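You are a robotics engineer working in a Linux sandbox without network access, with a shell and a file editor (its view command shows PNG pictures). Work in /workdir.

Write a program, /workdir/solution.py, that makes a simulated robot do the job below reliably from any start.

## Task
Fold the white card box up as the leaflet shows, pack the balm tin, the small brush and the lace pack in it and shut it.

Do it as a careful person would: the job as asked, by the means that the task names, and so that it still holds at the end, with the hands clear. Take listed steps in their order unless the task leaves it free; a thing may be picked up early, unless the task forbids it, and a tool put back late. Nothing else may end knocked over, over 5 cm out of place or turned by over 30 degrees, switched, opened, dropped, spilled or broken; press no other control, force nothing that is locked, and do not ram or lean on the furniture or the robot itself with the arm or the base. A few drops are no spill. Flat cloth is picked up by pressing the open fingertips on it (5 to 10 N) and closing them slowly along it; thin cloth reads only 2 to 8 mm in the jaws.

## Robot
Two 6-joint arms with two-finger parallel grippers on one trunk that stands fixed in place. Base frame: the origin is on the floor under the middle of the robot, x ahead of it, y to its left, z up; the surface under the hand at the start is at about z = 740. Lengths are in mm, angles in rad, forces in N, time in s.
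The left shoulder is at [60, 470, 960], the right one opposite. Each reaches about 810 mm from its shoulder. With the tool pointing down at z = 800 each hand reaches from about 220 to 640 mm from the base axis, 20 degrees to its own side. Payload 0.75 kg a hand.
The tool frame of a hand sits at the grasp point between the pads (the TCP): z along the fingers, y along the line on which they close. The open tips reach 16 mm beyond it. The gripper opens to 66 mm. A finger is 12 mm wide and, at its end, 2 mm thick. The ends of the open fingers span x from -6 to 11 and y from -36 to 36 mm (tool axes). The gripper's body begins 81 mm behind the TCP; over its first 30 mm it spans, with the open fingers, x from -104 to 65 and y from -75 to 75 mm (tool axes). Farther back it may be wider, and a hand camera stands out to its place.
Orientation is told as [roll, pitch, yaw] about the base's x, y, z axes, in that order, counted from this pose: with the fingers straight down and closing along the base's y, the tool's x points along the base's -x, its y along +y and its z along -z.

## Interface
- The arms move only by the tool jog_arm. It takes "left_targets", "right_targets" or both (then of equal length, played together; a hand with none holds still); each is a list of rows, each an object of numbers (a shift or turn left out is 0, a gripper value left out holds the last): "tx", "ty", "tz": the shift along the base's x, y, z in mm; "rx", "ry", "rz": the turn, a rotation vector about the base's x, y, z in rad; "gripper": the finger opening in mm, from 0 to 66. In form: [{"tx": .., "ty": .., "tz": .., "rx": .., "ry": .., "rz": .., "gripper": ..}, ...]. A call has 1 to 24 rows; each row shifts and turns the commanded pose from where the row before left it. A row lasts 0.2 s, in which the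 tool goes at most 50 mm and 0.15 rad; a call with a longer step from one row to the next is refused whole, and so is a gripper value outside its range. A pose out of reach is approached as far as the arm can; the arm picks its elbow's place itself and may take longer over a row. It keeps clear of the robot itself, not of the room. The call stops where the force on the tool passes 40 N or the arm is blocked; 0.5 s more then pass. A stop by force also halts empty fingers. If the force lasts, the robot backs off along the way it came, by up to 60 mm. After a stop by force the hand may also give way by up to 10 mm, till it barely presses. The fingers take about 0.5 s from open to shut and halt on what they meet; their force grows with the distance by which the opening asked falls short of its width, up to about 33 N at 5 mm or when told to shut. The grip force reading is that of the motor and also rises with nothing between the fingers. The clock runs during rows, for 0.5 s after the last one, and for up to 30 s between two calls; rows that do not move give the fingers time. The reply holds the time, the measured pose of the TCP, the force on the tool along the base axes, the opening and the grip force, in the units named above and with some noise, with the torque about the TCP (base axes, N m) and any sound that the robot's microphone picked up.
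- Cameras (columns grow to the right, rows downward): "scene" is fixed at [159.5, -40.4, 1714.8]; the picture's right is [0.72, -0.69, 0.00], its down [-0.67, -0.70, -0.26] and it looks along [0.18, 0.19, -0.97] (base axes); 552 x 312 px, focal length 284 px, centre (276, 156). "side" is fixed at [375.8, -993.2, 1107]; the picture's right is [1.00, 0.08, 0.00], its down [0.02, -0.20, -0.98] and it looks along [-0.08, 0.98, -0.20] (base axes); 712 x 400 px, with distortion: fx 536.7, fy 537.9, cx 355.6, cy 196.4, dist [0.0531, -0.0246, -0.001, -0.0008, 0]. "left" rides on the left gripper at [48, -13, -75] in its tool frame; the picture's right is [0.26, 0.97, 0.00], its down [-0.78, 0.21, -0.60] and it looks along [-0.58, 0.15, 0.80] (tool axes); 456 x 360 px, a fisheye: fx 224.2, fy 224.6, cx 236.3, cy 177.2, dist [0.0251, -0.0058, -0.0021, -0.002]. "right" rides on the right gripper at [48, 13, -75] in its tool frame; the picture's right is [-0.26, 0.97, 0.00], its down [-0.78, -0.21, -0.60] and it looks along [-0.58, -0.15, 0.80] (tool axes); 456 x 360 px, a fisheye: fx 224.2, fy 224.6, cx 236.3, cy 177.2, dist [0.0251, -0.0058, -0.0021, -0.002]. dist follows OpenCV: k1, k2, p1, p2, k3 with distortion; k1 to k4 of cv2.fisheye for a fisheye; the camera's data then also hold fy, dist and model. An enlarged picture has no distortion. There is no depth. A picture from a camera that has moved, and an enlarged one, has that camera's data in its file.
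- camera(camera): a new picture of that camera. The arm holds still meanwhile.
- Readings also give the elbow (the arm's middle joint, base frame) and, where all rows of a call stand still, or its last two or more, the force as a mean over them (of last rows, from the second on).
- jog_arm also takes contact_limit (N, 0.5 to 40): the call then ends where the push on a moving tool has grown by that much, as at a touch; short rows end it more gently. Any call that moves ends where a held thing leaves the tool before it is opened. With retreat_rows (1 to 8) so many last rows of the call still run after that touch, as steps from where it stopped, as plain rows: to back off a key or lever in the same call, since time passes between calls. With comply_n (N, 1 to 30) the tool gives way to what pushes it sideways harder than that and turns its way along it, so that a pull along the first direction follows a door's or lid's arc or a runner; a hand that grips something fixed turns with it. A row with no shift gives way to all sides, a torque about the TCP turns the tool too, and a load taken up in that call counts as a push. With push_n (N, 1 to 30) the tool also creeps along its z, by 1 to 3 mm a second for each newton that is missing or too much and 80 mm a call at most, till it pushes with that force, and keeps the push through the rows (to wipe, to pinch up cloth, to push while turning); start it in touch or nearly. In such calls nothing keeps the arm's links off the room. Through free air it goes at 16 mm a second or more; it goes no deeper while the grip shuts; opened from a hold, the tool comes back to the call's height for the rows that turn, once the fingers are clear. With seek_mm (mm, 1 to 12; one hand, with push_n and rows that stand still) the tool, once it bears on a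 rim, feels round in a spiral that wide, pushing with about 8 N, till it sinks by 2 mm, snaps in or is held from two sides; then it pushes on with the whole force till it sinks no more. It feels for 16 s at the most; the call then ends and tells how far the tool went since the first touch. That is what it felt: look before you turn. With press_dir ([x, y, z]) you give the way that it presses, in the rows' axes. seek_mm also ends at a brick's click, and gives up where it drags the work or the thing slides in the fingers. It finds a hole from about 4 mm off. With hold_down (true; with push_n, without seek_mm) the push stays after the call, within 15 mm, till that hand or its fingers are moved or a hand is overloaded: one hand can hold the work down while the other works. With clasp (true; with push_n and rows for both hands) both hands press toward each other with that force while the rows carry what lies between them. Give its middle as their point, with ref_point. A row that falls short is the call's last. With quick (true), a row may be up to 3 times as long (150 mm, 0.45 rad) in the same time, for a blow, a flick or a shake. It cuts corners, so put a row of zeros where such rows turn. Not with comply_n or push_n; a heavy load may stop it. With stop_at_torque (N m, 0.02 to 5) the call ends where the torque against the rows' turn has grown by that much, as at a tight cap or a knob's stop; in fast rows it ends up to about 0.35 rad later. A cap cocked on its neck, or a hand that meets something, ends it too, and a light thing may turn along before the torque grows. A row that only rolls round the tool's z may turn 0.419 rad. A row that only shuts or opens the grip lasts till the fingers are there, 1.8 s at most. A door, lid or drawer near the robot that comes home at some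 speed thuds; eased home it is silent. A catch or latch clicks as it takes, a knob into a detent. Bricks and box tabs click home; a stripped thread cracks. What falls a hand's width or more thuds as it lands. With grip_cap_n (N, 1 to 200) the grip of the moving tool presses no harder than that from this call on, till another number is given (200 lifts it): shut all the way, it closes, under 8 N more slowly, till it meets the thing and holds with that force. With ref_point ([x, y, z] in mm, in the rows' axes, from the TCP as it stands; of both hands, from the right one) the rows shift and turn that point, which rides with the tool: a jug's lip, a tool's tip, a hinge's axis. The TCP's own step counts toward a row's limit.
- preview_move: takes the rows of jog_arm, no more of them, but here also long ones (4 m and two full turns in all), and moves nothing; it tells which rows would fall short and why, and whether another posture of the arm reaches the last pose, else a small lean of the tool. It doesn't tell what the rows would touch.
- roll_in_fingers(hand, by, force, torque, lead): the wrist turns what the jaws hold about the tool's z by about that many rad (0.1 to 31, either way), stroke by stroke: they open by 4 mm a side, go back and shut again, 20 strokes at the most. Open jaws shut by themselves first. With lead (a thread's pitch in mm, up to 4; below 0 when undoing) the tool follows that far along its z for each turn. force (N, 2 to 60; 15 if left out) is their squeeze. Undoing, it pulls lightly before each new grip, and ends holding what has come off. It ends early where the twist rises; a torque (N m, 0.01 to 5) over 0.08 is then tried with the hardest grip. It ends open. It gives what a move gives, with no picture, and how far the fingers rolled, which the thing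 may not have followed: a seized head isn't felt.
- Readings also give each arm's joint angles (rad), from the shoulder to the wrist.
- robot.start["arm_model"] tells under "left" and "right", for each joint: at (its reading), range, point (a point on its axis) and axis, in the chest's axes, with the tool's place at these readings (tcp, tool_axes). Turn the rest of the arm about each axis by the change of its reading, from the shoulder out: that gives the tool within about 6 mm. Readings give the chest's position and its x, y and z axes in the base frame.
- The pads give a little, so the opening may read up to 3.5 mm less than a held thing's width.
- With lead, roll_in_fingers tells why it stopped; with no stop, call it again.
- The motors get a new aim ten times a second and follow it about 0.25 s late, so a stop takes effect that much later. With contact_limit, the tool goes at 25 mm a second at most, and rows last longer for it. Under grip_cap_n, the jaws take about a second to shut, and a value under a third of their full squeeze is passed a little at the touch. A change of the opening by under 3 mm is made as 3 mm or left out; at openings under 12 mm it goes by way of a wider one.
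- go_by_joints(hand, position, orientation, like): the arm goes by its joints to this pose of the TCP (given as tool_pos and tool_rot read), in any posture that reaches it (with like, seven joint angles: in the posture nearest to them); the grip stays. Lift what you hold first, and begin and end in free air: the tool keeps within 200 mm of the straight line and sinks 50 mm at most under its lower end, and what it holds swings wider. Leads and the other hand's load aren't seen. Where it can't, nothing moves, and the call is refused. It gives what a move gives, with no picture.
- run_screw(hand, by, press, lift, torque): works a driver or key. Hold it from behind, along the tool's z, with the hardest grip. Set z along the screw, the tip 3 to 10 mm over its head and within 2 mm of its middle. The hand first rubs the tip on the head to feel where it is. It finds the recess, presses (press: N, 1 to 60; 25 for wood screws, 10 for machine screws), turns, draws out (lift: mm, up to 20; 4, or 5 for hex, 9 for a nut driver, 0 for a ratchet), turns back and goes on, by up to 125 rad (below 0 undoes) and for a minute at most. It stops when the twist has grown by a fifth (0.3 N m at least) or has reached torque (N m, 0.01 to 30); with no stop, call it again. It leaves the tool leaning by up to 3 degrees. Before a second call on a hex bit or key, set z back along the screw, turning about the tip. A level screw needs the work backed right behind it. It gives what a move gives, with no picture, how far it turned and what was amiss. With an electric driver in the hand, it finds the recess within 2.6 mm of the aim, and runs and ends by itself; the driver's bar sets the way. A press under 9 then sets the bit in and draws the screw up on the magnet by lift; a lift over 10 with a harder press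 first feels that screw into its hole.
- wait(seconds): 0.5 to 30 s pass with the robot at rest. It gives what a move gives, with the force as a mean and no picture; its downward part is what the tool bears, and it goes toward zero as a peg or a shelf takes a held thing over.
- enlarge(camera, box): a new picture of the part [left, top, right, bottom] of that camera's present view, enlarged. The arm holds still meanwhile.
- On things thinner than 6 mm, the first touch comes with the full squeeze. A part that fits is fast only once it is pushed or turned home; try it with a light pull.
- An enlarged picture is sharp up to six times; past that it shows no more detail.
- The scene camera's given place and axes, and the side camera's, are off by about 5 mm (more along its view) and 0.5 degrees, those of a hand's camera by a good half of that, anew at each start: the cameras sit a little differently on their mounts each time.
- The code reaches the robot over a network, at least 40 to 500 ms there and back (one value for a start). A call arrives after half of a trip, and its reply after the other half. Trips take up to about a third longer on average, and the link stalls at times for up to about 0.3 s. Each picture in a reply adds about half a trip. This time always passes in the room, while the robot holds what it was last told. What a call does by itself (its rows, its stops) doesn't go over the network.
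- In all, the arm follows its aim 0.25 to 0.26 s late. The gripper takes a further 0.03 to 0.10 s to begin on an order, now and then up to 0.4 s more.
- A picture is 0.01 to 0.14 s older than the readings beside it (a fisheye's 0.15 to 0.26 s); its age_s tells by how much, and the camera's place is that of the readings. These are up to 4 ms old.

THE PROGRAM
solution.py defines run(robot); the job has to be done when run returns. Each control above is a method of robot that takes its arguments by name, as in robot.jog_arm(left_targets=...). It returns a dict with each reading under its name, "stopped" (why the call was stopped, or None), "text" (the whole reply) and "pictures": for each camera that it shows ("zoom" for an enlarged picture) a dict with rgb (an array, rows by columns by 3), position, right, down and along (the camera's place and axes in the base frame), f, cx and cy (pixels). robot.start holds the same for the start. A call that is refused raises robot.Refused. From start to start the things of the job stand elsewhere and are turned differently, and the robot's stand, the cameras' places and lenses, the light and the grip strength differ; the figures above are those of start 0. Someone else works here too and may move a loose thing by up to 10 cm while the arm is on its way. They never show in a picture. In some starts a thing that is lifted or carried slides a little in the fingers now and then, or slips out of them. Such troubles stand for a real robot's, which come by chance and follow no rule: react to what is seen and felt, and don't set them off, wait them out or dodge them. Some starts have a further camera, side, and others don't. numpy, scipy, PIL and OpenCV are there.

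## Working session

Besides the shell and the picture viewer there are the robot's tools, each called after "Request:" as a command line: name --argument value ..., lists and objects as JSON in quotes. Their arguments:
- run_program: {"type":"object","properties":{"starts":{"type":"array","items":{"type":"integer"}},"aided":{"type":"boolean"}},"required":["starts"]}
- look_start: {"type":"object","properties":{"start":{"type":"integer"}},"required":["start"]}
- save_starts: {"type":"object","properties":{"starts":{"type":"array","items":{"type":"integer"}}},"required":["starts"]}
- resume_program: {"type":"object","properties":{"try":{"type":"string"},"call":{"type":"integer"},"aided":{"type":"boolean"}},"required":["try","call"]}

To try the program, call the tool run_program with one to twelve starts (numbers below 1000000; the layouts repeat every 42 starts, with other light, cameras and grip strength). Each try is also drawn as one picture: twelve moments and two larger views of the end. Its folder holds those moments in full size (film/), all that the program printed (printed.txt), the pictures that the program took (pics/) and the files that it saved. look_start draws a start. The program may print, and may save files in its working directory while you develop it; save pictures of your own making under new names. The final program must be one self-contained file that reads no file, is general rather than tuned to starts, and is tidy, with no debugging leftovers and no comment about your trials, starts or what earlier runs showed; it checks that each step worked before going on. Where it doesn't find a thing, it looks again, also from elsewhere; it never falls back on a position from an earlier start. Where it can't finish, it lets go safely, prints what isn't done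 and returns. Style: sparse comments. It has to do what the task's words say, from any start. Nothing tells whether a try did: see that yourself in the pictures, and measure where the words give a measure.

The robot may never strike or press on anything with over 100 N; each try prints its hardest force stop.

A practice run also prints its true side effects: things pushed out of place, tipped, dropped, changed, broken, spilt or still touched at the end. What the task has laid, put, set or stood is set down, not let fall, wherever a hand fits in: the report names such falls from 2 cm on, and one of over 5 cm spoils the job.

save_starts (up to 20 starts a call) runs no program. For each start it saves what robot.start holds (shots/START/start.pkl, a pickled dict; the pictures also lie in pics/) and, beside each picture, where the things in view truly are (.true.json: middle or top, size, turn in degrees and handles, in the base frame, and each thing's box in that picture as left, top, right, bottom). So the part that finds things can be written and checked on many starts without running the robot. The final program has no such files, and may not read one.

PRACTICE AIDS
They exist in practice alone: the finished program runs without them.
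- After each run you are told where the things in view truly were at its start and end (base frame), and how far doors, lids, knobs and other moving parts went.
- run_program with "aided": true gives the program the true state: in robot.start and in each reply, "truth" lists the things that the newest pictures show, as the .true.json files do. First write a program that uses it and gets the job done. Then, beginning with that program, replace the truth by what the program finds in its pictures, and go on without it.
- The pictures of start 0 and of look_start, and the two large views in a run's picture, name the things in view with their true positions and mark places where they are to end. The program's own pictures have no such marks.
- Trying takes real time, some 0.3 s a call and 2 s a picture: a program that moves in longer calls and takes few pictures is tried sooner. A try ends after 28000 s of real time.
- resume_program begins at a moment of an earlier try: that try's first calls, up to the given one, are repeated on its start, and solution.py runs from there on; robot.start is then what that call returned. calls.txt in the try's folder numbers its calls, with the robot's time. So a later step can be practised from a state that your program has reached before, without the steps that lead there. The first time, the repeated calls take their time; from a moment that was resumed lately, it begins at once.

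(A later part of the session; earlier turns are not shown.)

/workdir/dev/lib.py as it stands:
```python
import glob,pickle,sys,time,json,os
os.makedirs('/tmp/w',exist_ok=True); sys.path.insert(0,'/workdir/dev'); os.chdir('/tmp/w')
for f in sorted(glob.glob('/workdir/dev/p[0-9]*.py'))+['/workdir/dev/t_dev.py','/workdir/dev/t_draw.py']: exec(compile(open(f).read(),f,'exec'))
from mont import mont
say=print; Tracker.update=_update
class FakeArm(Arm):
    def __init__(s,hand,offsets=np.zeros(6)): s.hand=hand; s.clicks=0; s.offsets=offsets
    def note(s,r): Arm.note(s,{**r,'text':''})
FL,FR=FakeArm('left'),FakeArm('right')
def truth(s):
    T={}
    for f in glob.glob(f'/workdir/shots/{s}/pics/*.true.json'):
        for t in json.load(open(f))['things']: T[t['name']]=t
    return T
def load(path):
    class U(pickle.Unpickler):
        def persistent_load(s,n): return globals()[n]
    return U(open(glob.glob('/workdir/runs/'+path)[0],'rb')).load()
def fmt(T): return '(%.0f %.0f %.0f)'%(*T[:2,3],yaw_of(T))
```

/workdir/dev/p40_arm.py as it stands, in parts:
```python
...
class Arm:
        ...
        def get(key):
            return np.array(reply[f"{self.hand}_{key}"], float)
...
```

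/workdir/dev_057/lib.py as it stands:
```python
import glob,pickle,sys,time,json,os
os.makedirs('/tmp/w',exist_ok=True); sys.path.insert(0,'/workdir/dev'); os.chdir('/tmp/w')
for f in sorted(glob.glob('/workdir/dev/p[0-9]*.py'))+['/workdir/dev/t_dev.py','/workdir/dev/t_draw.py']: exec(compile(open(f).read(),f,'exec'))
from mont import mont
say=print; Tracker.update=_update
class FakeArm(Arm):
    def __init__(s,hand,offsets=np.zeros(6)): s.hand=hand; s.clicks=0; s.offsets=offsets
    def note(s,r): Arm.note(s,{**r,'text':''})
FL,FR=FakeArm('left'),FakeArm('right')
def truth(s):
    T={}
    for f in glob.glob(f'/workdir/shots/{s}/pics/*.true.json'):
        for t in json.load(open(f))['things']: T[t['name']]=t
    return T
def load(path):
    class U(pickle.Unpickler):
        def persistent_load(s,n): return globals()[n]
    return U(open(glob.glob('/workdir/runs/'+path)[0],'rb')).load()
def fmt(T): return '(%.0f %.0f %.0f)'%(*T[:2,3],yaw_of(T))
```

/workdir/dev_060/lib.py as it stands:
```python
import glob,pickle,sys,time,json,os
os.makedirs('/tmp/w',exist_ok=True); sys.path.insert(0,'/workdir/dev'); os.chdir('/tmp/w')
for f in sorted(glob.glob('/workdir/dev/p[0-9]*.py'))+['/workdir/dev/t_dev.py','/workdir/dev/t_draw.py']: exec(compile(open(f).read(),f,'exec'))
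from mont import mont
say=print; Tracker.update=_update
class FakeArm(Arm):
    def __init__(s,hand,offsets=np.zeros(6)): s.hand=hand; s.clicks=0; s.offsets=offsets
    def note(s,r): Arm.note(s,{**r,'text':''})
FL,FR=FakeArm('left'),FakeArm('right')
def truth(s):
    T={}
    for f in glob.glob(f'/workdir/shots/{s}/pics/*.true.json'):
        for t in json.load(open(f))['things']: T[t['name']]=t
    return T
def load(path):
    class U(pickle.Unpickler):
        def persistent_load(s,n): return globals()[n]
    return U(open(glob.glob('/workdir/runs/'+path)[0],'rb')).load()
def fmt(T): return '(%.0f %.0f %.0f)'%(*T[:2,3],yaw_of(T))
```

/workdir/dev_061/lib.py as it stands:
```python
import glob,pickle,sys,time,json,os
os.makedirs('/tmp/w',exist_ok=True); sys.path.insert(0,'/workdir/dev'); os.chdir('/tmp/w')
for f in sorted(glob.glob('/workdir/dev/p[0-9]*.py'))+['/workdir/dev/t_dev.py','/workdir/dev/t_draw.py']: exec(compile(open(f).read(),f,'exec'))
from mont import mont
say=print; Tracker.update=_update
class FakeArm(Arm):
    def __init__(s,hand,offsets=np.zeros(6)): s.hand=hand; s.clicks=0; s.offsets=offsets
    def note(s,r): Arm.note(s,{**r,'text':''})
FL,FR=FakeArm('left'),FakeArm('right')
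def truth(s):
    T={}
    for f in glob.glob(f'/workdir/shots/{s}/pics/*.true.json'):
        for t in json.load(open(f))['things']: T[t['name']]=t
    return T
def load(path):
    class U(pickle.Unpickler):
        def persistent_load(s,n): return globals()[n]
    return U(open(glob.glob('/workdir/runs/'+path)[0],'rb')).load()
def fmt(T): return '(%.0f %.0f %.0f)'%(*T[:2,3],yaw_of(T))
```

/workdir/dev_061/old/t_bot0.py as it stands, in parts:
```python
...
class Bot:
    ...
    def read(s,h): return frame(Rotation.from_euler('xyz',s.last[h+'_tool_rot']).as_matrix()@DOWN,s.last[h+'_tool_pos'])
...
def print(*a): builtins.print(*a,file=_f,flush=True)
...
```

```bash
cd /workdir/dev; ls; wc -l p*.py; cat p74_lid.py
```

```text
chk.py
d1.py
d10.py
d11.py
d12.py
d13.py
d14.py
d15.py
d16.py
d17.py
d18.py
d19.py
d2.py
d20.py
d21.py
d22.py
d23.py
d24.py
d25.py
d26.py
d27.py
d28.py
d29.py
d3.py
d30.py
d31.py
d32.py
d33.py
d34.py
d35.py
d36.py
d37.py
d4.py
d40.py
d41.py
d42.py
d43.py
d44.py
d45.py
d46.py
d47.py
d48.py
d49.py
d5.py
d50.py
d51.py
d52.py
d53.py
d54.py
d55.py
d56.py
d57.sh
d6.py
d7.py
d8.py
d9.py
d_lay.py
e1.py
e2.py
e3.py
ed.py
f.sh
final.py
last.sh
lg.py
lib.py
mk.sh
mkf.py
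mont.py
o.sh
old
ov.py
p10_core.py
p15_kin.py
p20_blank.py
p30_view.py
p35_track.py
p38_bench.py
p40_arm.py
p45_body.py
p60_cell.py
p64_things.py
p70_fold.py
p72_front.py
p74_lid.py
p90_job.py
pl.py
show.py
t_dev.py
t_draw.py
tips.py
    91 p10_core.py
    45 p15_kin.py
   147 p20_blank.py
    96 p30_view.py
   209 p35_track.py
   144 p38_bench.py
   151 p40_arm.py
    19 p45_body.py
   311 p60_cell.py
   282 p64_things.py
   194 p70_fold.py
   140 p72_front.py
   260 p74_lid.py
   145 p90_job.py
    11 pl.py
  2245 total
AJAR = {"back": 25, "lid": 6, "flap": 62}
SHUT = {"back": (88, 1), "lid": (92, 3), "flap": (87, 2)}
SPRUNG_OPEN = [{"back": (54, 10), "lid": lid, "flap": (60, 10)} for lid in ((50, 12), (18, 9))]
PART_SHUT = [{"back": (88, 1), "lid": (74, 5), "flap": (100, 6)}, {"back": (78, 6), "lid": (48, 6), "flap": (60, 10)}]
PUSHER = 55
WALL_GRIP = ((139.8, 0, 24), 0, 0)
WALL_ROLL = (((144.5, 0, 24), 0, 22), ((144.5, 0, 28), 14, 29), ((144.5, 0, 32), 30, 34), ((144.5, 0, 35), 46, 34))
WALL_BACKING = ((144.5, 0, 35), 46, 25)


def on_lid(back, lid, along):
    """A point on the lid's outer face, in the back crease's frame."""
    return on_panel(49.1, back) + on_panel(along, back + lid) + on_panel(HALF, back + lid - 90)


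def on_flap(back, lid, flap, along, out=HALF):
    return (on_panel(49.1, back) + on_panel(133, back + lid) + on_panel(along, back + lid + flap)
            + on_panel(out, back + lid + flap - 90))


class Lid:
    """Stands the back wall and the lid up, and shuts the lid."""
    CREASE = planar(0, 71.5, -90, 0)

    def __init__(self, cell):
        self.cell = cell

    def local(self, move, at, lean, opening=0.0):
        """At is the fingertip nearer to the box's front; lean is toward the front."""
        return stance(self.CREASE, at, lean, move.pitch, move.flip, opening / 2)

    def hand(self, move, *step):
        return self.cell.box.pose @ self.local(move, *step)

    def moves(self, arm, steps, opening):
        moves = [Move(arm, [], opening, (pitch / 14) ** 2, pitch=pitch, flip=flip)
                 for pitch, flip in grid((0, -14, 14), (0, 1))]
        for move in moves:
            move.poses = np.array([self.local(move, *step) for step in steps])
        return moves

    def standing(self, angles):
        steps = ((on_flap(0, 0, 60, 18), -30), (on_flap(45, 0, 45, 18), 0), (on_flap(85, 0, 22, 18), 17))
        lifts = self.moves(self.cell.left, steps, 20)
        ways = together(lifts, pins(self.cell.right, (0, 25), (15, 0, -15), {**angles, "back": 85, "flap": 22}))
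        for move in lifts:
            move.poses = np.r_[move.poses, [self.local(move, on_flap(21, 0, 130, 18), 61)]]
        return ways

    def shutting(self):
        pushes = ((on_lid(28, 13, 116), -50, PUSHER), (on_lid(87, 26, 56), -48, PUSHER), (on_lid(90, 90, 45), -28, PUSHER))
        tucks = self.moves(self.cell.right, (WALL_BACKING, ((185, 0, 66), 46), ((125, 0, 80), 46), ((115, 0, 52), 30)), 15)
        ways = together(self.moves(self.cell.left, pushes, PUSHER), tucks)
        for move in tucks:
            move.poses = np.r_[move.poses, [self.local(move, *WALL_GRIP)]]
        return ways

    def stand(self, rounds=4):
        box = self.cell.box
        for attempt in range(rounds):
            self.cell.ready_for([self.standing(box.angles)], [self.shutting()], 2)
            self.draw_up()
            self.cell.overlook()
            if on_lid(box.angles["back"], box.angles["lid"], 133)[2] > 45 and (box.angles["flap"] > 48 or attempt > 1):
                return
        raise Stuck("the lid doesn't come up")

    def draw_up(self):
        """Takes the flap between the pads, and with it draws the lid and the back wall up; then curls the flap."""
        cell, box = self.cell, self.cell.box
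        move, pin = cell.choose(self.standing(box.angles))
        arm = move.arm
        cell.park(arm)
        cell.pin(pin)
        cell.hover(arm, self.local(move, (-205, 0, 110 + 1.5 * box.angles["back"]), -10), 44)
        cell.holding(pin)
        first, lid, flap = (box.angles[name] for name in ("back", "lid", "flap"))
        slope = np.clip(first + lid + flap, 60, 105)

        def holding(back, upright, along=18.0):
            return self.hand(move, on_flap(back, lid, upright - back - lid, along, 0), upright - 90)
        aside = frame(p=box.pose[:3, 1] * (slope - first - lid - flap) / 3)
        arm.go(aside @ holding(first, slope, 65), 44, 4)
        arm.go(aside @ holding(first, slope, 20), within=2.5, tries=3)
        arm.play([holding(first, slope)] * 2, [20, 6])
        arm.grip(0, 30)
        for steps in np.array_split(np.linspace((first, slope), (85, 107), 19)[1:], 6):
            arm.play([holding(*step) for step in steps])
        held = arm.width > 0.8
        arm.play([holding(*step) for step in np.linspace((80, 105), (32, 88), 9)])
        cell.unpin(pin)
        cell.park(pin.arm)
        for steps in np.array_split(np.linspace((32, 88), (21 - lid, 151), 13)[1:], 3):
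            arm.play([holding(*step) for step in steps])
        arm.play([holding(*step) for step in np.linspace((21 - lid, 151), (29, 96), 9)[1:]])
        arm.play([holding(29, 96)] * 2 + [holding(29, 96, 75)], [44] * 3)
        box.moved(8, 3)
        for name, spread in (("back", 4), ("lid", 8), ("flap", 9)):
            box.expect(name, AJAR[name], spread if held else 15)

    def pushing(self, move, back, lid, along=45, opening=PUSHER):
        return self.hand(move, on_lid(back, lid, along), np.interp(back + lid, (110, 150, 180), (-50, -42, -28)), opening)

    def push_along(self, push, path):
        """Path rows are the back wall's and the lid's angle, the fingertip's place along the lid, and the opening."""
        legs = np.linspace(path[:-1], path[1:], 4, axis=1)[:, 1:]
        free = all(push.arm.play([self.pushing(push, *step) for step in leg], leg[:, 3], step=14) for leg in legs)
        if free:
            push.arm.go(self.pushing(push, *path[-1]), within=2, tries=2)
        return free and gap(push.arm.pose, self.pushing(push, *path[-1]))[0] < 14

    def push_paths(self):
        """The pusher's way till the lid leans a little forward, and from there on till it is half shut."""
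        back, lid = self.cell.box.angles["back"], self.cell.box.angles["lid"]
        if back + lid < 85:
            rising = np.maximum([(62, 16, 100), (78, 20, 74), (88, 25, 50)], (back, min(lid, 25), 0))
            rising = [(*row, PUSHER) for row in [(back, lid, 116), *rising]]
        else:
            rising = [(back, lid, 28, 22), (np.clip(113 - lid, back, 88), lid, 20, 22)]
        if lid < 28:
            over = [(89, 38, 45, PUSHER), (89, 47, 45, PUSHER), (89, 55, 45, PUSHER)]
        else:
            over = [(88, lid + 3, 16, 22), (89, max(lid + 5, 55), 45, PUSHER)]
        return np.array(rising), np.array(rising[-1:] + over)

    def roll_off_wall(self, pin):
        """From the grip on the front wall to a lean, with the outer fingertip at the wall all the while."""
        arm = pin.arm
        arm.grip(18)
        for stop in WALL_ROLL:
            arm.play([self.hand(pin, *stop)], [stop[2]], step=10)
        arm.go(self.hand(pin, *WALL_ROLL[-1]), within=2, tries=3)
        arm.go(self.hand(pin, *WALL_BACKING), WALL_BACKING[2], 2, 2)
        if arm.loaded():
            arm.grip(WALL_ROLL[-1][2])

    def raise_lid(self, push, pin):
        """Pushes the lid up and over. The other hand grips the front wall, then leans away and only backs it."""
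        cell, box, arm = self.cell, self.cell.box, pin.arm
        cell.park(push.arm)
        cell.hover(arm, self.local(pin, (150, 0, 130), 10), 50)
        (rising, over), out, backing = self.push_paths(), box.pose[:3, 1], self.hand(pin, *WALL_BACKING)
        gripping = self.down() < 18
        if gripping:
            arm.go(raised(self.hand(pin, *WALL_GRIP), 40), 30, 2, 3)
            arm.go(self.hand(pin, *WALL_GRIP), within=2, tries=3)
            arm.grip(0, 30)
            if not 5 < arm.width < 16:
                arm.nudge(70 * EZ, 30)
                return False
        else:
            arm.go(backing @ frame(p=-35 * EZ), WALL_BACKING[2], 4, 2)
            arm.go(backing)
        start = self.pushing(push, *rising[0])
        push.arm.travel(frame(p=60 * out + 30 * EZ) @ start, rising[0, 3], cell.headroom() + 20)
        push.arm.go(frame(p=22 * out) @ start, within=3)
        free = self.push_along(push, rising)
        if gripping:
            self.roll_off_wall(pin)
        free = free and self.push_along(push, over)
        for by, up in ((18, 18), (52, 28), (52, 90)):
            arm.play([frame(p=-by * out + up * EZ) @ backing])
        arm.grip(0)
        if arm.loaded():
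            arm.grip(50)
            return False
        return free

    def white_share(self, view, xs, ys):
        """How much of this grid, laid over the box's top, is card in a scene picture."""
        box = self.cell.box
        uv = view.pixel(apply(inv(box.camera(view.pose, None)[0]) @ box.pose, grid(xs, ys, [51.0])))
        return np.mean(sample(whiteness(view), uv[None]) > 0.5)

    def tuck_flap(self, push, tuck, reach):
        """Turns the flap under and leads it in behind the front wall; False if it then stands out over the wall."""
        def tucking(lid, angle):
            return self.hand(tuck, on_flap(89, lid, angle, np.interp(angle, (70, 105), (reach, 25))), 46)
        push.arm.go(self.pushing(push, 89, 64), within=2, tries=2)
        tuck.arm.go(tucking(64, 12), within=3)
        tuck.arm.play([tucking(64, angle) for angle in (35, 55, 75, 95, 112)], step=5)
        tuck.arm.go(tucking(64, 112), within=2, tries=2)
        for lid in (69, 74, 78):
            tuck.arm.play([tucking(min(lid, 77), 108)], step=5)
            push.arm.go(self.pushing(push, 89, lid), tries=2)
        tuck.arm.play([self.hand(tuck, (131, 0, 57), 46)])
        push.arm.go(self.pushing(push, 89, 84), tries=2)
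        way_out = [raised(tuck.arm.pose @ frame(p=-back * EZ), up) for back, up in ((8, 3), (30, 8), (45, 35))]
        tuck.arm.play(way_out, step=10)
        share = self.white_share(self.cell.scene(self.cell.box.pose[:3, 3], 420), np.arange(-60, 61, 4.0), [-88])
        return share < 0.5

    def shut(self):
        push, tuck = self.cell.choose(self.shutting())
        tucked = self.raise_lid(push, tuck) and any(self.tuck_flap(push, tuck, reach) for reach in (28, 34))
        if tucked and push.arm.force[2] < 16:
            self.seat(tuck)
        push.arm.play([push.arm.pose @ frame(p=-by * EZ) for by in (10, 70)], step=14)
        tuck.arm.nudge(60 * EZ)

    def seat(self, move):
        top = self.hand(move, (115, 0, 50), 30)
        move.arm.play([raised(top, 45)], [0])
        for up in (32, 20, 10, 3, 0, 0):
            if move.arm.force[2] < 11:
                move.arm.play([raised(top, up)], step=6)

    def covered(self, above):
        """Whether a scene picture shows a shut box's outline, all white within."""
        box = self.cell.box
        state, cov = box.x.copy(), box.cov.copy()
        for far in (18, 40):
            box.moved(far, far / 3)
            fits = box.decide(above, None, SHUT)
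            if fits and self.white_share(above, np.arange(-74, 75, 4.0), np.arange(-52, 61, 4.0)) > 0.94:
                return True
            box.x[:], box.cov = state, cov.copy()
        return False

    def angle_seen(self):
        """How far the lid is down, as seen from above and from the side."""
        cell, box = self.cell, self.cell.box
        cell.park(*cell.arms)
        above = cell.scene(box.pose[:3, 3], 500)
        if not self.covered(above):
            box.moved(40, 13)
            if not box.decide(above, None, *SPRUNG_OPEN):
                cell.overlook()
            return min(self.down(), 60)
        views = [Move(arm, [stance(planar(0, -10, heading, 0), (0, 75, 115), lean)], 66, abs(lean) / 20)
                 for arm in cell.arms for heading, lean in grid((90, -90), (-20, 0, 20))]
        view, = cell.choose(alone(views))
        view.arm.travel(box.pose @ view.poses[0], 66, TABLE + 200, 8)
        return self.down() if box.decide(view.arm.picture(), view.arm, SHUT, *PART_SHUT) else 70

    def down(self):
        return self.cell.box.angles["back"] + self.cell.box.angles["lid"] - 90

    def close(self, rounds=4):
        cell, down = self.cell, 0
        for _ in range(rounds):
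            cell.ready_for([self.shutting()], enough=3)
            if down < 65:
                self.shut()
            else:
                _, move = cell.choose(self.shutting())
                cell.park(move.arm.other)
                move.arm.travel(self.hand(move, (115, 0, 125), 30), 0, cell.headroom())
                self.seat(move)
                move.arm.nudge(60 * EZ)
            down = self.angle_seen()
            if down > 83:
                cell.park(*cell.arms)
                share = self.white_share(cell.scene(cell.box.pose[:3, 3], 420), np.arange(-70, 71, 4.0), (-86, -94))
                if share > 0.8:
                    raise Stuck("the front wall has come open")
                return
        raise Stuck("the lid doesn't stay shut")
```

```bash
cd /workdir/dev; cat d40.py; cat ov.py; cat f.sh; ls /workdir/runs/062_start56 /workdir/runs/062_start56/film
```

```text
exec(open('/workdir/dev/lib.py').read())
L=pickle.load(open(glob.glob('/workdir/runs/'+sys.argv[1])[0]+'/log.pkl','rb'))
for i in range(int(sys.argv[2]),int(sys.argv[3])+1):
    n,r=L[i]; k=r['kw']
    h='left' if 'left_targets' in k or k.get('camera')=='left' else 'right' if 'right_targets' in k or k.get('camera')=='right' else None
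    tb=r['true']['tb']
    if h is None or h+'_tool_pos' not in r: print(i,n,k.get('camera',''),np.round(tb)); continue
    rows=k.get(h+'_targets')
    a=FakeArm(h); a.note(r); z=a.read[:3,2]
    d=np.sum([[x.get(c,0) for c in ('tx','ty','tz')] for x in rows or [{}]],0)
    T=inv(r['true']['pose'])@a.pose
    print(i,h[0],len(rows or []),d.round(0),'g',[round(x['gripper']) for x in rows or [] if 'gripper' in x][-1:],'->',T[:3,3].round(0),'z',T[:3,2].round(2)*10,'w%.1f g%.0f'%(a.width,a.squeeze),a.force.round(0),(r['stopped'] or '')[26:60],np.round(tb))
# ov.py run cols scale idx...: pictures with the fitted outline
exec(open('lib.py').read())
L=pickle.load(open(glob.glob('/workdir/runs/'+sys.argv[1]+'*')[0]+'/log.pkl','rb')); ims=[]
for i in sys.argv[4:]:
    r=L[int(i)][1]; v=View(list(r['pictures'].values())[0])
    if 'fit' in r:
        tr=Tracker(); tr.x[:]=r['fit'][1]; a=r['fit'][2]; arm=None
        if a: arm=FakeArm(a[0],tr.x[PART[a[0]]]); arm.joints,arm.lens,arm.mount=a[1:]
        im=overlay(tr,v,arm)
    else: im=np.ascontiguousarray(np.clip(v.rgb[:,:,::-1]*(220/np.percentile(v.rgb,98)),0,255).astype(np.uint8))
    im=cv2.resize(im,(456,int(456*im.shape[0]/im.shape[1])),interpolation=cv2.INTER_AREA); cv2.putText(im,'#'+i,(3,22),0,0.8,(0,255,255),2); ims.append(im)
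mont(ims,int(sys.argv[2]),scale=float(sys.argv[3]))
# f.sh run from to
grep -v -E "look [lrs] ok|held thing" /workdir/runs/$1/out.txt | sed -n "/${2:-.}/,/${3:-ZZZ}/p" | cut -c1-${4:-160}
/workdir/runs/062_start56:
calls.txt
film
film.png
log.pkl
mark_bearL.pkl
mark_bearR.pkl
mark_bent.pkl
mark_cal.pkl
mark_ears.pkl
mark_fearL.pkl
mark_fearR.pkl
mark_flap.pkl
mark_front.pkl
mark_inner.pkl
mark_packed.pkl
mark_sideL.pkl
mark_sideR.pkl
mark_stood.pkl
mark_wingL.pkl
mark_wingR.pkl
out.txt
pics
printed.txt
solution.py

/workdir/runs/062_start56/film:
00_0s.png
01_56s.png
02_114s.png
03_231s.png
04_366s.png
05_621s.png
06_766s.png
07_1047s.png
08_1290s.png
09_1758s.png
10_2058s.png
11_2304s.png
```

```bash
cd /workdir/dev; sh f.sh 062_start56 "packed" ZZZ 200 | head -120
```

```text
MARK packed 1775
#1775 #1810 raise_lid  True | top=77 inner=102 back=91 lid=49 bearR=97 bearL=97 | 365 7 741 -1 0
#1810 #1830 tuck_flap  True | back=89 lid=78 flap=96 bearR=91 bearL=90 | 368 5 741 -1 0
#1830 #1834 seat   |  | 368 4 741 -1 0
#1836 #1841 angle_seen  3.8593450391867066 | back=86 lid=70 flap=66 bearR=89 | 362 -5 741 -2 0
#1841 #1876 raise_lid  True | top=75 inner=104 back=83 lid=58 | 362 -8 741 -2 0
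#1876 #1896 tuck_flap  True | back=87 lid=79 flap=94 | 363 -4 741 -2 0
#1896 #1900 seat   |  | 363 -4 741 -2 0
#1902 #1911 angle_seen  76.88169416336808 |  | 357 -12 741 -3 0
#1915 #1918 seat   |  | 357 -12 741 -3 0
#1926 look l BAD 173/405 err -4 -2 -0 lid 48/80?6 flap 60/93?10
#1919 #1926 angle_seen  76.80857938344852 |  | 354 -16 741 -3 0
#1930 #1933 seat   |  | 355 -15 741 -3 0
#1934 #1941 angle_seen  76.85585582959209 |  | 352 -20 741 -4 0
STUCK Traceback (most recent call last):
  File "solution.py", line 2225, in work
    step(job)
    ~~~~^^^^^
  File "solution.py", line 2327, in g
    def g(job): step(job); mark(tag)
                ~~~~^^^^^
  File "solution.py", line 2202, in shut_lid
    Lid(self).close()
    ~~~~~~~~~~~~~~~^^
  File "solution.py", line 2087, in close
    raise Stuck("the lid doesn't stay shut")
<run_path>.Stuck: the lid doesn't stay shut

END front=90 top=75 inner=104 back=86 lid=80 flap=93 sideR=88 fearR=90 bearR=89 wingR=95 sideL=89 fearL=90 bearL=89 wingL=94 | 352 -20 741 -4 0 [-26.8  25.2  10.5] [-22.5 -22.6  11.5] [59.2 13.2 11.5]
```

```bash
cd /workdir/dev; python3 d40.py 062_start56 1775 1870 | cut -c1-190
```

```text
1775 enlarge scene [371.   7. 741.  -2.   0.]
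1776 r 16 [  90.  404. -204.] g [50] -> [ -5. -78. 153.] z [ 0.4  1.7 -9.8] w50.2 g0 [-4. -6.  1.]  [371.   7. 741.  -2.   0.]
1777 r 1 [  4.   5. -23.] g [50] -> [  1. -69. 136.] z [ 0.6  2.  -9.8] w50.2 g0 [0. 1. 3.]  [371.   7. 741.  -2.   0.]
1778 wait  [371.   7. 741.  -2.   0.]
1779 camera right [371.   7. 741.  -2.   0.]
1780 r 2 [ -3.  11. -70.] g [30] -> [ -5. -63.  61.] z [  0.4   0.2 -10. ] w30.2 g0 [-6. -8.  1.]  [371.   7. 741.  -2.   0.]
1781 r 1 [3. 2. 3.] g [30] -> [ -1. -61.  64.] z [  0.5   0.2 -10. ] w30.2 g0 [-6. -8.  2.]  [371.   7. 741.  -2.   0.]
1782 r 2 [ -2.  -0. -39.] g [] -> [ -1. -59.  28.] z [  0.4   0.2 -10. ] w30.2 g0 [1. 1. 3.]  [371.   7. 741.  -2.   0.]
1783 r 1 [-1. -1. -4.] g [] -> [ -3. -61.  24.] z [  0.4   0.2 -10. ] w30.2 g0 [0. 2. 3.]  [371.   7. 741.  -2.   0.]
1784 r 1 [0 0 0] g [0] -> [ -3. -60.  24.] z [  0.4   0.2 -10. ] w8.5 g32 [-0. -0.  4.]  [371.   6. 741.  -2.   0.]
1785 l 11 [ 109. -157. -193.] g [55] -> [ -7. 303. 180.] z [-0.3 -7.5 -6.6] w54.9 g0 [1. 1. 3.]  [371.   6. 741.  -2.   0.]
1786 l 3 [   0.   -3. -101.] g [55] -> [ -7. 299.  80.] z [-0.3 -7.7 -6.3] w54.9 g0 [ 2. -0.  2.]  [371.   6. 741.  -2.   0.]
1787 l 2 [ -1. -38. -30.] g [] -> [-11. 261.  48.] z [-0.4 -7.7 -6.3] w54.9 g0 [-4.  1.  4.]  [371.   6. 741.  -2.   0.]
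1788 l 1 [ 4. -1.  2.] g [] -> [ -8. 260.  49.] z [-0.4 -7.7 -6.3] w54.9 g0 [-5.  1.  2.]  [371.   6. 741.  -2.   0.]
1789 l 12 [  -4. -125.   71.] g [55] -> [ -8. 139. 108.] z [-0.4 -7.5 -6.6] w54.7 g0 [-1.  1. -4.]  [371.   6. 741.  -2.   0.]
1790 l 6 [ -1. -48.  -8.] g [55] -> [ -4.  92. 109.] z [-0.2 -7.7 -6.4] w54.7 g0 [-5.  6.  3.]  [371.   6. 741.  -2.   0.]
1791 l 4 [ -4. -19. -34.] g [55] -> [-4. 75. 75.] z [-0.2 -7.6 -6.5] w54.7 g0 [-5.  8.  4.]  [371.   6. 742.  -2.   0.]
1792 l 1 [-3. -2.  0.] g [] -> [-5. 73. 75.] z [-0.3 -7.6 -6.5] w54.7 g0 [-6.  8.  4.]  [371.   6. 742.  -2.   0.]
1793 l 1 [-2. -1.  0.] g [] -> [-7. 72. 74.] z [-0.3 -7.6 -6.5] w54.7 g0 [-5.  7.  3.]  [371.   6. 742.  -2.   0.]
1794 r 1 [0 0 0] g [18] -> [ -3. -57.  23.] z [  0.5   0.2 -10. ] w18.5 g0 [ 0. -1.  2.]  [370.   2. 742.  -1.   0.]
1795 r 1 [0. 7. 1.] g [22] -> [ -3. -54.  21.] z [  0.4   0.1 -10. ] w22.0 g1 [ -6. -11.   3.]  [371.  -1. 742.  -1.   0.]
1796 r 3 [-1.  5. 11.] g [29] -> [ -3. -52.  18.] z [ 0.3  2.3 -9.7] w29.5 g2 [ 7.  5. -4.]  [370.   3. 745.  -2.   3.]
1797 r 3 [ 1. -5. 21.] g [34] -> [ -3. -56.  36.] z [ 0.6  4.9 -8.7] w34.4 g2 [ 8.  3. -9.]  [368.   5. 764.   1.  11.]
1798 r 3 [-4. -9.  3.] g [34] -> [ -4. -63.  42.] z [ 0.9  6.9 -7.2] w34.6 g3 [  6.  -0. -10.]  [368.   4. 767.   2.  13.]
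1799 r 1 [-3.  2. -0.] g [] -> [ -4. -63.  43.] z [ 0.5  7.  -7.2] w34.7 g4 [ 5. -2. -9.]  [367.   5. 768.   0.  13.]
1800 r 1 [-1. -2. -4.] g [25] -> [ -4. -65.  43.] z [ 0.5  7.  -7.2] w26.8 g12 [ 3. -3. -2.]  [367.   6. 768.   0.  13.]
1801 r 1 [-0. -1. -4.] g [25] -> [ -4. -66.  43.] z [ 0.3  7.  -7.2] w26.6 g11 [ 1. -5.  0.]  [366.   6. 768.  -1.  13.]
1802 r 1 [0 0 0] g [34] -> [ -9. -62.  43.] z [ 0.2  7.  -7.2] w34.0 g1 [-0. -3. -4.]  [367.   5. 741.  -1.   0.]
1803 l 3 [ 1. -5. -9.] g [55] -> [-2. 68. 68.] z [-0.4 -7.3 -6.8] w54.9 g0 [-5.  7.  5.]  [367.   5. 741.  -1.   0.]
1804 l 3 [-1. -7. -6.] g [55] -> [-1. 61. 63.] z [-0.4 -7.  -7.1] w55.1 g1 [-4.  5.  4.]  [367.   5. 741.  -1.   0.]
1805 l 3 [-1. -3. -5.] g [55] -> [-1. 55. 58.] z [-0.4 -6.8 -7.3] w55.3 g1 [-2.  3.  5.]  [366.   6. 741.  -1.   0.]
1806 l 1 [-0.  2. -1.] g [] -> [-1. 55. 57.] z [-0.5 -6.8 -7.3] w55.1 g1 [-4.  4.  5.]  [365.   7. 741.  -1.   0.]
1807 r 1 [  5. -23.  13.] g [] -> [ -3. -77.  58.] z [ 0.3  7.  -7.1] w33.7 g0 [ 5.  4. -6.]  [365.   7. 741.  -1.   0.]
1808 r 2 [ -0. -42.   8.] g [] -> [  -2. -118.   69.] z [ 0.3  6.9 -7.2] w33.7 g0 [ 6.  5. -5.]  [365.   7. 741.  -1.   0.]
1809 r 2 [ 2.  0. 61.] g [] -> [  -4. -120.  126.] z [ 0.3  6.9 -7.2] w33.7 g0 [ 1.  1. -5.]  [365.   7. 741.  -1.   0.]
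1810 r 1 [0 0 0] g [0] -> [  -5. -121.  126.] z [ 0.3  6.9 -7.2] w0.0 g26 [-1.  0. -5.]  [365.   7. 741.  -1.   0.]
1811 l 1 [ 1. -2. -5.] g [] -> [-2. 54. 53.] z [-0.5 -6.5 -7.6] w55.3 g1 [-4.  5.  6.]  [365.   7. 741.  -1.   0.]
1812 l 1 [ 2. -0. -1.] g [] -> [-2. 53. 51.] z [-0.4 -6.4 -7.6] w55.1 g1 [-5.  5.  6.]  [365.   7. 741.  -1.   0.]
1813 r 2 [  5.  46. -13.] g [] -> [  1. -75. 124.] z [ 0.5  7.1 -7.1] w0.0 g26 [-4. -4.  2.]  [365.   7. 741.  -1.   0.]
1814 r 1 [-1.  1. -9.] g [] -> [  2. -74. 114.] z [ 0.5  7.  -7.1] w0.0 g26 [-4. -4.  1.]  [365.   7. 741.  -1.   0.]
1815 r 11 [ -1.  22. -33.] g [] -> [  5. -56.  81.] z [ 0.5  7.  -7.2] w0.0 g26 [-3. -7.  4.]  [365.   7. 741.  -1.   0.]
1816 r 1 [-4.  4. -0.] g [] -> [  2. -51.  81.] z [ 0.5  7.  -7.2] w0.0 g26 [-2. -5.  3.]  [365.   7. 741.  -1.   0.]
1817 r 3 [ -2.  -5. -11.] g [] -> [ -1. -52.  73.] z [ 0.4  7.  -7.1] w0.0 g26 [ 1. -1.  2.]  [365.   7. 741.  -1.   0.]
1818 l 1 [ 2.  0. -0.] g [] -> [-2. 53. 48.] z [-0.4 -6.1 -7.9] w55.3 g0 [-5.  7.  6.]  [365.   7. 741.  -1.   0.]
1819 l 1 [ 2. -0.  1.] g [] -> [-1. 53. 48.] z [-0.5 -6.  -8. ] w55.1 g0 [-6.  6.  6.]  [365.   7. 741.  -1.   0.]
1820 r 4 [  0.  -7. -14.] g [] -> [ -3. -56.  59.] z [ 0.3  7.  -7.2] w0.0 g27 [-0. -2.  3.]  [365.   7. 741.  -1.   0.]
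1821 l 1 [ 2. -1. -2.] g [] -> [-2. 53. 48.] z [-0.4 -5.8 -8.1] w55.1 g1 [-8.  7.  8.]  [367.   6. 741.  -1.   0.]
1822 l 1 [ 0.  1. -2.] g [] -> [-1. 53. 48.] z [-0.3 -5.8 -8.1] w55.3 g1 [-6.  7. 10.]  [367.   6. 741.  -1.   0.]
1823 r 2 [ 0. -0. -6.] g [] -> [ -4. -56.  52.] z [ 0.4  7.  -7.2] w0.0 g26 [ 1. -0.  3.]  [367.   5. 741.  -1.   0.]
1824 l 1 [-0.  1. -3.] g [] -> [-2. 54. 47.] z [-0.4 -5.5 -8.3] w55.3 g2 [-9.  9. 11.]  [368.   5. 741.  -1.   0.]
1825 l 1 [-1.  1. -3.] g [] -> [-1. 53. 46.] z [-0.3 -5.5 -8.3] w55.4 g2 [-6.  7. 13.]  [368.   5. 741.  -1.   0.]
1826 r 1 [-0. -2.  2.] g [] -> [ -4. -61.  48.] z [ 0.3  6.9 -7.2] w0.0 g25 [ 3.  2. -3.]  [368.   5. 741.  -1.   0.]
1827 l 1 [-1.  1. -6.] g [] -> [-1. 54. 41.] z [-0.3 -5.1 -8.6] w55.6 g2 [-4.  6. 14.]  [368.   5. 741.  -1.   0.]
1828 l 1 [-1.  1. -1.] g [] -> [-0. 54. 41.] z [-0.3 -5.1 -8.6] w55.8 g3 [-3.  5. 14.]  [368.   5. 741.  -1.   0.]
1829 r 9 [  0. -31.  67.] g [] -> [ -8. -87. 111.] z [ 0.2  6.9 -7.2] w0.0 g26 [ 5.  4. -5.]  [368.   5. 741.  -1.   0.]
1830 enlarge scene [368.   5. 741.  -1.   0.]
1831 r 3 [  8.  51. -13.] g [0] -> [ -1. -42. 103.] z [ 0.5  5.1 -8.6] w0.0 g26 [-4. -6.  1.]  [368.   5. 741.  -1.   0.]
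1832 r 4 [  1.   4. -20.] g [] -> [  1. -38.  82.] z [ 0.5  5.  -8.7] w0.0 g26 [-5. -6.  1.]  [368.   4. 741.  -1.   0.]
1833 r 2 [ -2.   0. -11.] g [] -> [  1. -35.  77.] z [ 0.5  5.1 -8.6] w0.0 g26 [ 0. -1.  6.]  [368.   4. 741.  -1.   0.]
1834 r 3 [ -2.  -3. -17.] g [] -> [  3. -32.  75.] z [ 0.7  5.2 -8.5] w0.0 g26 [-5. -8. 20.]  [368.   4. 741.  -1.   0.]
1835 l 6 [ 1. 37. 60.] g [] -> [-4. 95. 80.] z [-0.5 -4.7 -8.8] w54.9 g0 [ 6. -5. -3.]  [368.   5. 741.  -1.   0.]
1836 r 2 [ 0.  1. 60.] g [] -> [  1. -32. 100.] z [ 0.2  4.8 -8.8] w0.0 g26 [ 1.  1. -4.]  [362.  -4. 741.  -2.   0.]
1837 l 16 [-99. 369. 283.] g [] -> [-108.  474.  369.] z [ -0.2   0.  -10. ] w54.9 g0 [-0.  0. -3.]  [362.  -4. 741.  -2.   0.]
1838 l 1 [-4.  3. -8.] g [] -> [-110.  480.  366.] z [ -0.1   0.3 -10. ] w54.9 g0 [5. 1. 4.]  [362.  -4. 741.  -2.   0.]
1839 r 18 [ -84. -429.  258.] g [] -> [ -62. -463.  369.] z [  0.4   0.1 -10. ] w0.0 g26 [ 1. -0. -4.]  [362.  -5. 741.  -2.   0.]
1840 r 1 [ -6.  -6. -12.] g [] -> [ -67. -472.  362.] z [  0.5  -0.3 -10. ] w0.0 g25 [ 4. -0.  4.]  [362.  -5. 741.  -2.   0.]
1841 enlarge scene [362.  -5. 741.  -2.   0.]
1842 r 13 [  79.  393. -139.] g [50] -> [ -5. -77. 219.] z [ 0.6  1.7 -9.8] w50.0 g0 [-5. -6. -2.]  [362.  -5. 741.  -2.   0.]
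1843 r 3 [  3.   3. -89.] g [50] -> [ -2. -70. 135.] z [ 0.5  2.  -9.8] w50.0 g0 [0. 1. 3.]  [362.  -5. 741.  -2.   0.]
1844 wait  [362.  -5. 741.  -2.   0.]
1845 camera right [362.  -5. 741.  -2.   0.]
1846 r 2 [ -0.  12. -70.] g [30] -> [ -6. -65.  63.] z [  0.4   0.2 -10. ] w30.1 g0 [-5. -8.  1.]  [362.  -5. 741.  -2.   0.]
1847 r 1 [3. 4. 2.] g [30] -> [ -1. -62.  63.] z [  0.4   0.2 -10. ] w30.1 g0 [-5. -6.  1.]  [362.  -5. 741.  -2.   0.]
1848 r 1 [-2.  1.  1.] g [30] -> [ -3. -60.  64.] z [  0.4   0.1 -10. ] w30.1 g0 [-4. -8.  1.]  [362.  -5. 741.  -2.   0.]
1849 r 2 [ -0.  -0. -39.] g [] -> [ -1. -57.  29.] z [  0.5   0.3 -10. ] w30.1 g0 [-0.  1.  3.]  [362.  -5. 741.  -2.   0.]
1850 r 1 [-1. -3. -5.] g [] -> [ -3. -60.  24.] z [  0.4   0.2 -10. ] w30.1 g0 [0. 1. 2.]  [362.  -5. 741.  -2.   0.]
1851 r 1 [0 0 0] g [0] -> [ -4. -60.  24.] z [  0.4   0.2 -10. ] w8.3 g33 [-1.  1.  6.]  [362.  -5. 741.  -2.   0.]
1852 l 13 [  96. -300. -129.] g [22] -> [-10. 175. 236.] z [-0.3 -7.4 -6.7] w22.0 g0 [-5.  3.  0.]  [362.  -5. 741.  -2.   0.]
1853 l 4 [   4.   -7. -148.] g [22] -> [ -1. 166.  95.] z [-0.3 -7.7 -6.3] w22.0 g0 [ 3. -0.  3.]  [362.  -5. 741.  -2.   0.]
1854 l 1 [-4.  2. -6.] g [22] -> [ -5. 167.  88.] z [-0.4 -7.7 -6.3] w22.0 g0 [2. 0. 2.]  [362.  -5. 741.  -2.   0.]
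1855 l 2 [ -3. -38. -29.] g [] -> [-14. 133.  55.] z [-0.5 -7.7 -6.4] w22.0 g0 [-6.  2.  3.]  [362.  -5. 741.  -2.   0.]
1856 l 1 [ 7. -3.  3.] g [] -> [ -4. 129.  59.] z [-0.3 -7.7 -6.4] w22.0 g0 [-5.  3.  2.]  [362.  -5. 741.  -2.   0.]
1857 l 5 [ -4. -42.  -1.] g [22] -> [-6. 89. 57.] z [-0.4 -7.7 -6.4] w22.0 g0 [-6.  5.  4.]  [362.  -5. 741.  -2.   0.]
1858 l 1 [-0. -2.  0.] g [] -> [-5. 87. 56.] z [-0.3 -7.6 -6.5] w21.8 g0 [-6.  6.  3.]  [362.  -5. 741.  -2.   0.]
1859 r 1 [0 0 0] g [18] -> [ -3. -60.  24.] z [  0.4   0.2 -10. ] w18.4 g0 [-0. -0.  2.]  [362.  -5. 741.  -2.   0.]
1860 r 1 [1. 6. 1.] g [22] -> [ -3. -58.  22.] z [  0.4   0.2 -10. ] w22.3 g0 [-5. -8.  2.]  [362.  -5. 741.  -2.   0.]
1861 r 3 [ 0.  2. 10.] g [29] -> [ -6. -54.  22.] z [ 0.3  2.3 -9.7] w29.3 g0 [ 6.  8. -4.]  [362.  -5. 741.  -2.   0.]
1862 r 3 [ 2. -7. 17.] g [34] -> [ -3. -55.  40.] z [ 0.3  5.  -8.7] w34.4 g0 [ 6.  7. -5.]  [362.  -6. 741.  -2.   0.]
1863 r 3 [ -4. -11.  -1.] g [34] -> [ -5. -62.  47.] z [ 0.4  7.  -7.1] w34.4 g0 [ 3.  3. -3.]  [362.  -6. 741.  -2.   0.]
1864 r 1 [-2. -1. -5.] g [] -> [ -6. -63.  46.] z [ 0.3  7.  -7.2] w34.4 g0 [-1. -0. -1.]  [362.  -6. 741.  -2.   0.]
1865 r 1 [-1. -0. -4.] g [] -> [ -9. -63.  44.] z [ 0.2  6.9 -7.2] w34.4 g0 [-4. -3.  3.]  [362.  -6. 741.  -2.   0.]
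1866 r 1 [ 2. -0. -2.] g [] -> [ -9. -63.  42.] z [ 0.2  6.9 -7.2] w34.4 g0 [-4. -3.  3.]  [362.  -6. 741.  -2.   0.]
1867 r 1 [ 1. -3. -4.] g [25] -> [ -7. -66.  41.] z [ 0.3  6.9 -7.2] w25.4 g0 [-0. -1.  3.]  [363.  -4. 741.  -2.   0.]
1868 r 1 [-1. -3. -2.] g [25] -> [ -5. -67.  40.] z [ 0.3  6.9 -7.2] w25.4 g0 [2. 2. 2.]  [363.  -4. 741.  -2.   0.]
1869 l 3 [ -2. -16.  -2.] g [22] -> [-6. 74. 54.] z [-0.4 -7.1 -7. ] w22.0 g0 [-6.  5.  4.]  [363.  -6. 741.  -2.   0.]
1870 l 3 [ -2. -17.   3.] g [55] -> [-8. 58. 55.] z [-0.3 -6.8 -7.3] w54.9 g0 [-4.  4.  3.]  [362.  -7. 741.  -2.   0.]
```

```bash
cd /workdir/dev; python3 ov.py 062_start56 3 1.0 1775 1779 1830 1841 1845 1896 1907 1911 1926; python3 - <<'E'
exec(open('/workdir/dev/lib.py').read())
L=pickle.load(open('/workdir/runs/062_start56/log.pkl','rb'))
print([(i,L[i][0]) for i in range(1700,len(L)) if L[i][1].get('pictures')])
print(L[1830][1]['true'].keys())
E
```

```text
[(1726, 'enlarge'), (1727, 'enlarge'), (1728, 'enlarge'), (1729, 'enlarge'), (1734, 'camera'), (1772, 'enlarge'), (1773, 'enlarge'), (1774, 'enlarge'), (1775, 'enlarge'), (1779, 'camera'), (1830, 'enlarge'), (1841, 'enlarge'), (1845, 'camera'), (1896, 'enlarge'), (1907, 'enlarge'), (1911, 'camera'), (1922, 'enlarge'), (1926, 'camera'), (1937, 'enlarge'), (1941, 'camera'), (1951, 'enlarge')]
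dict_keys(['pose', 'ang', 'tb'])
```

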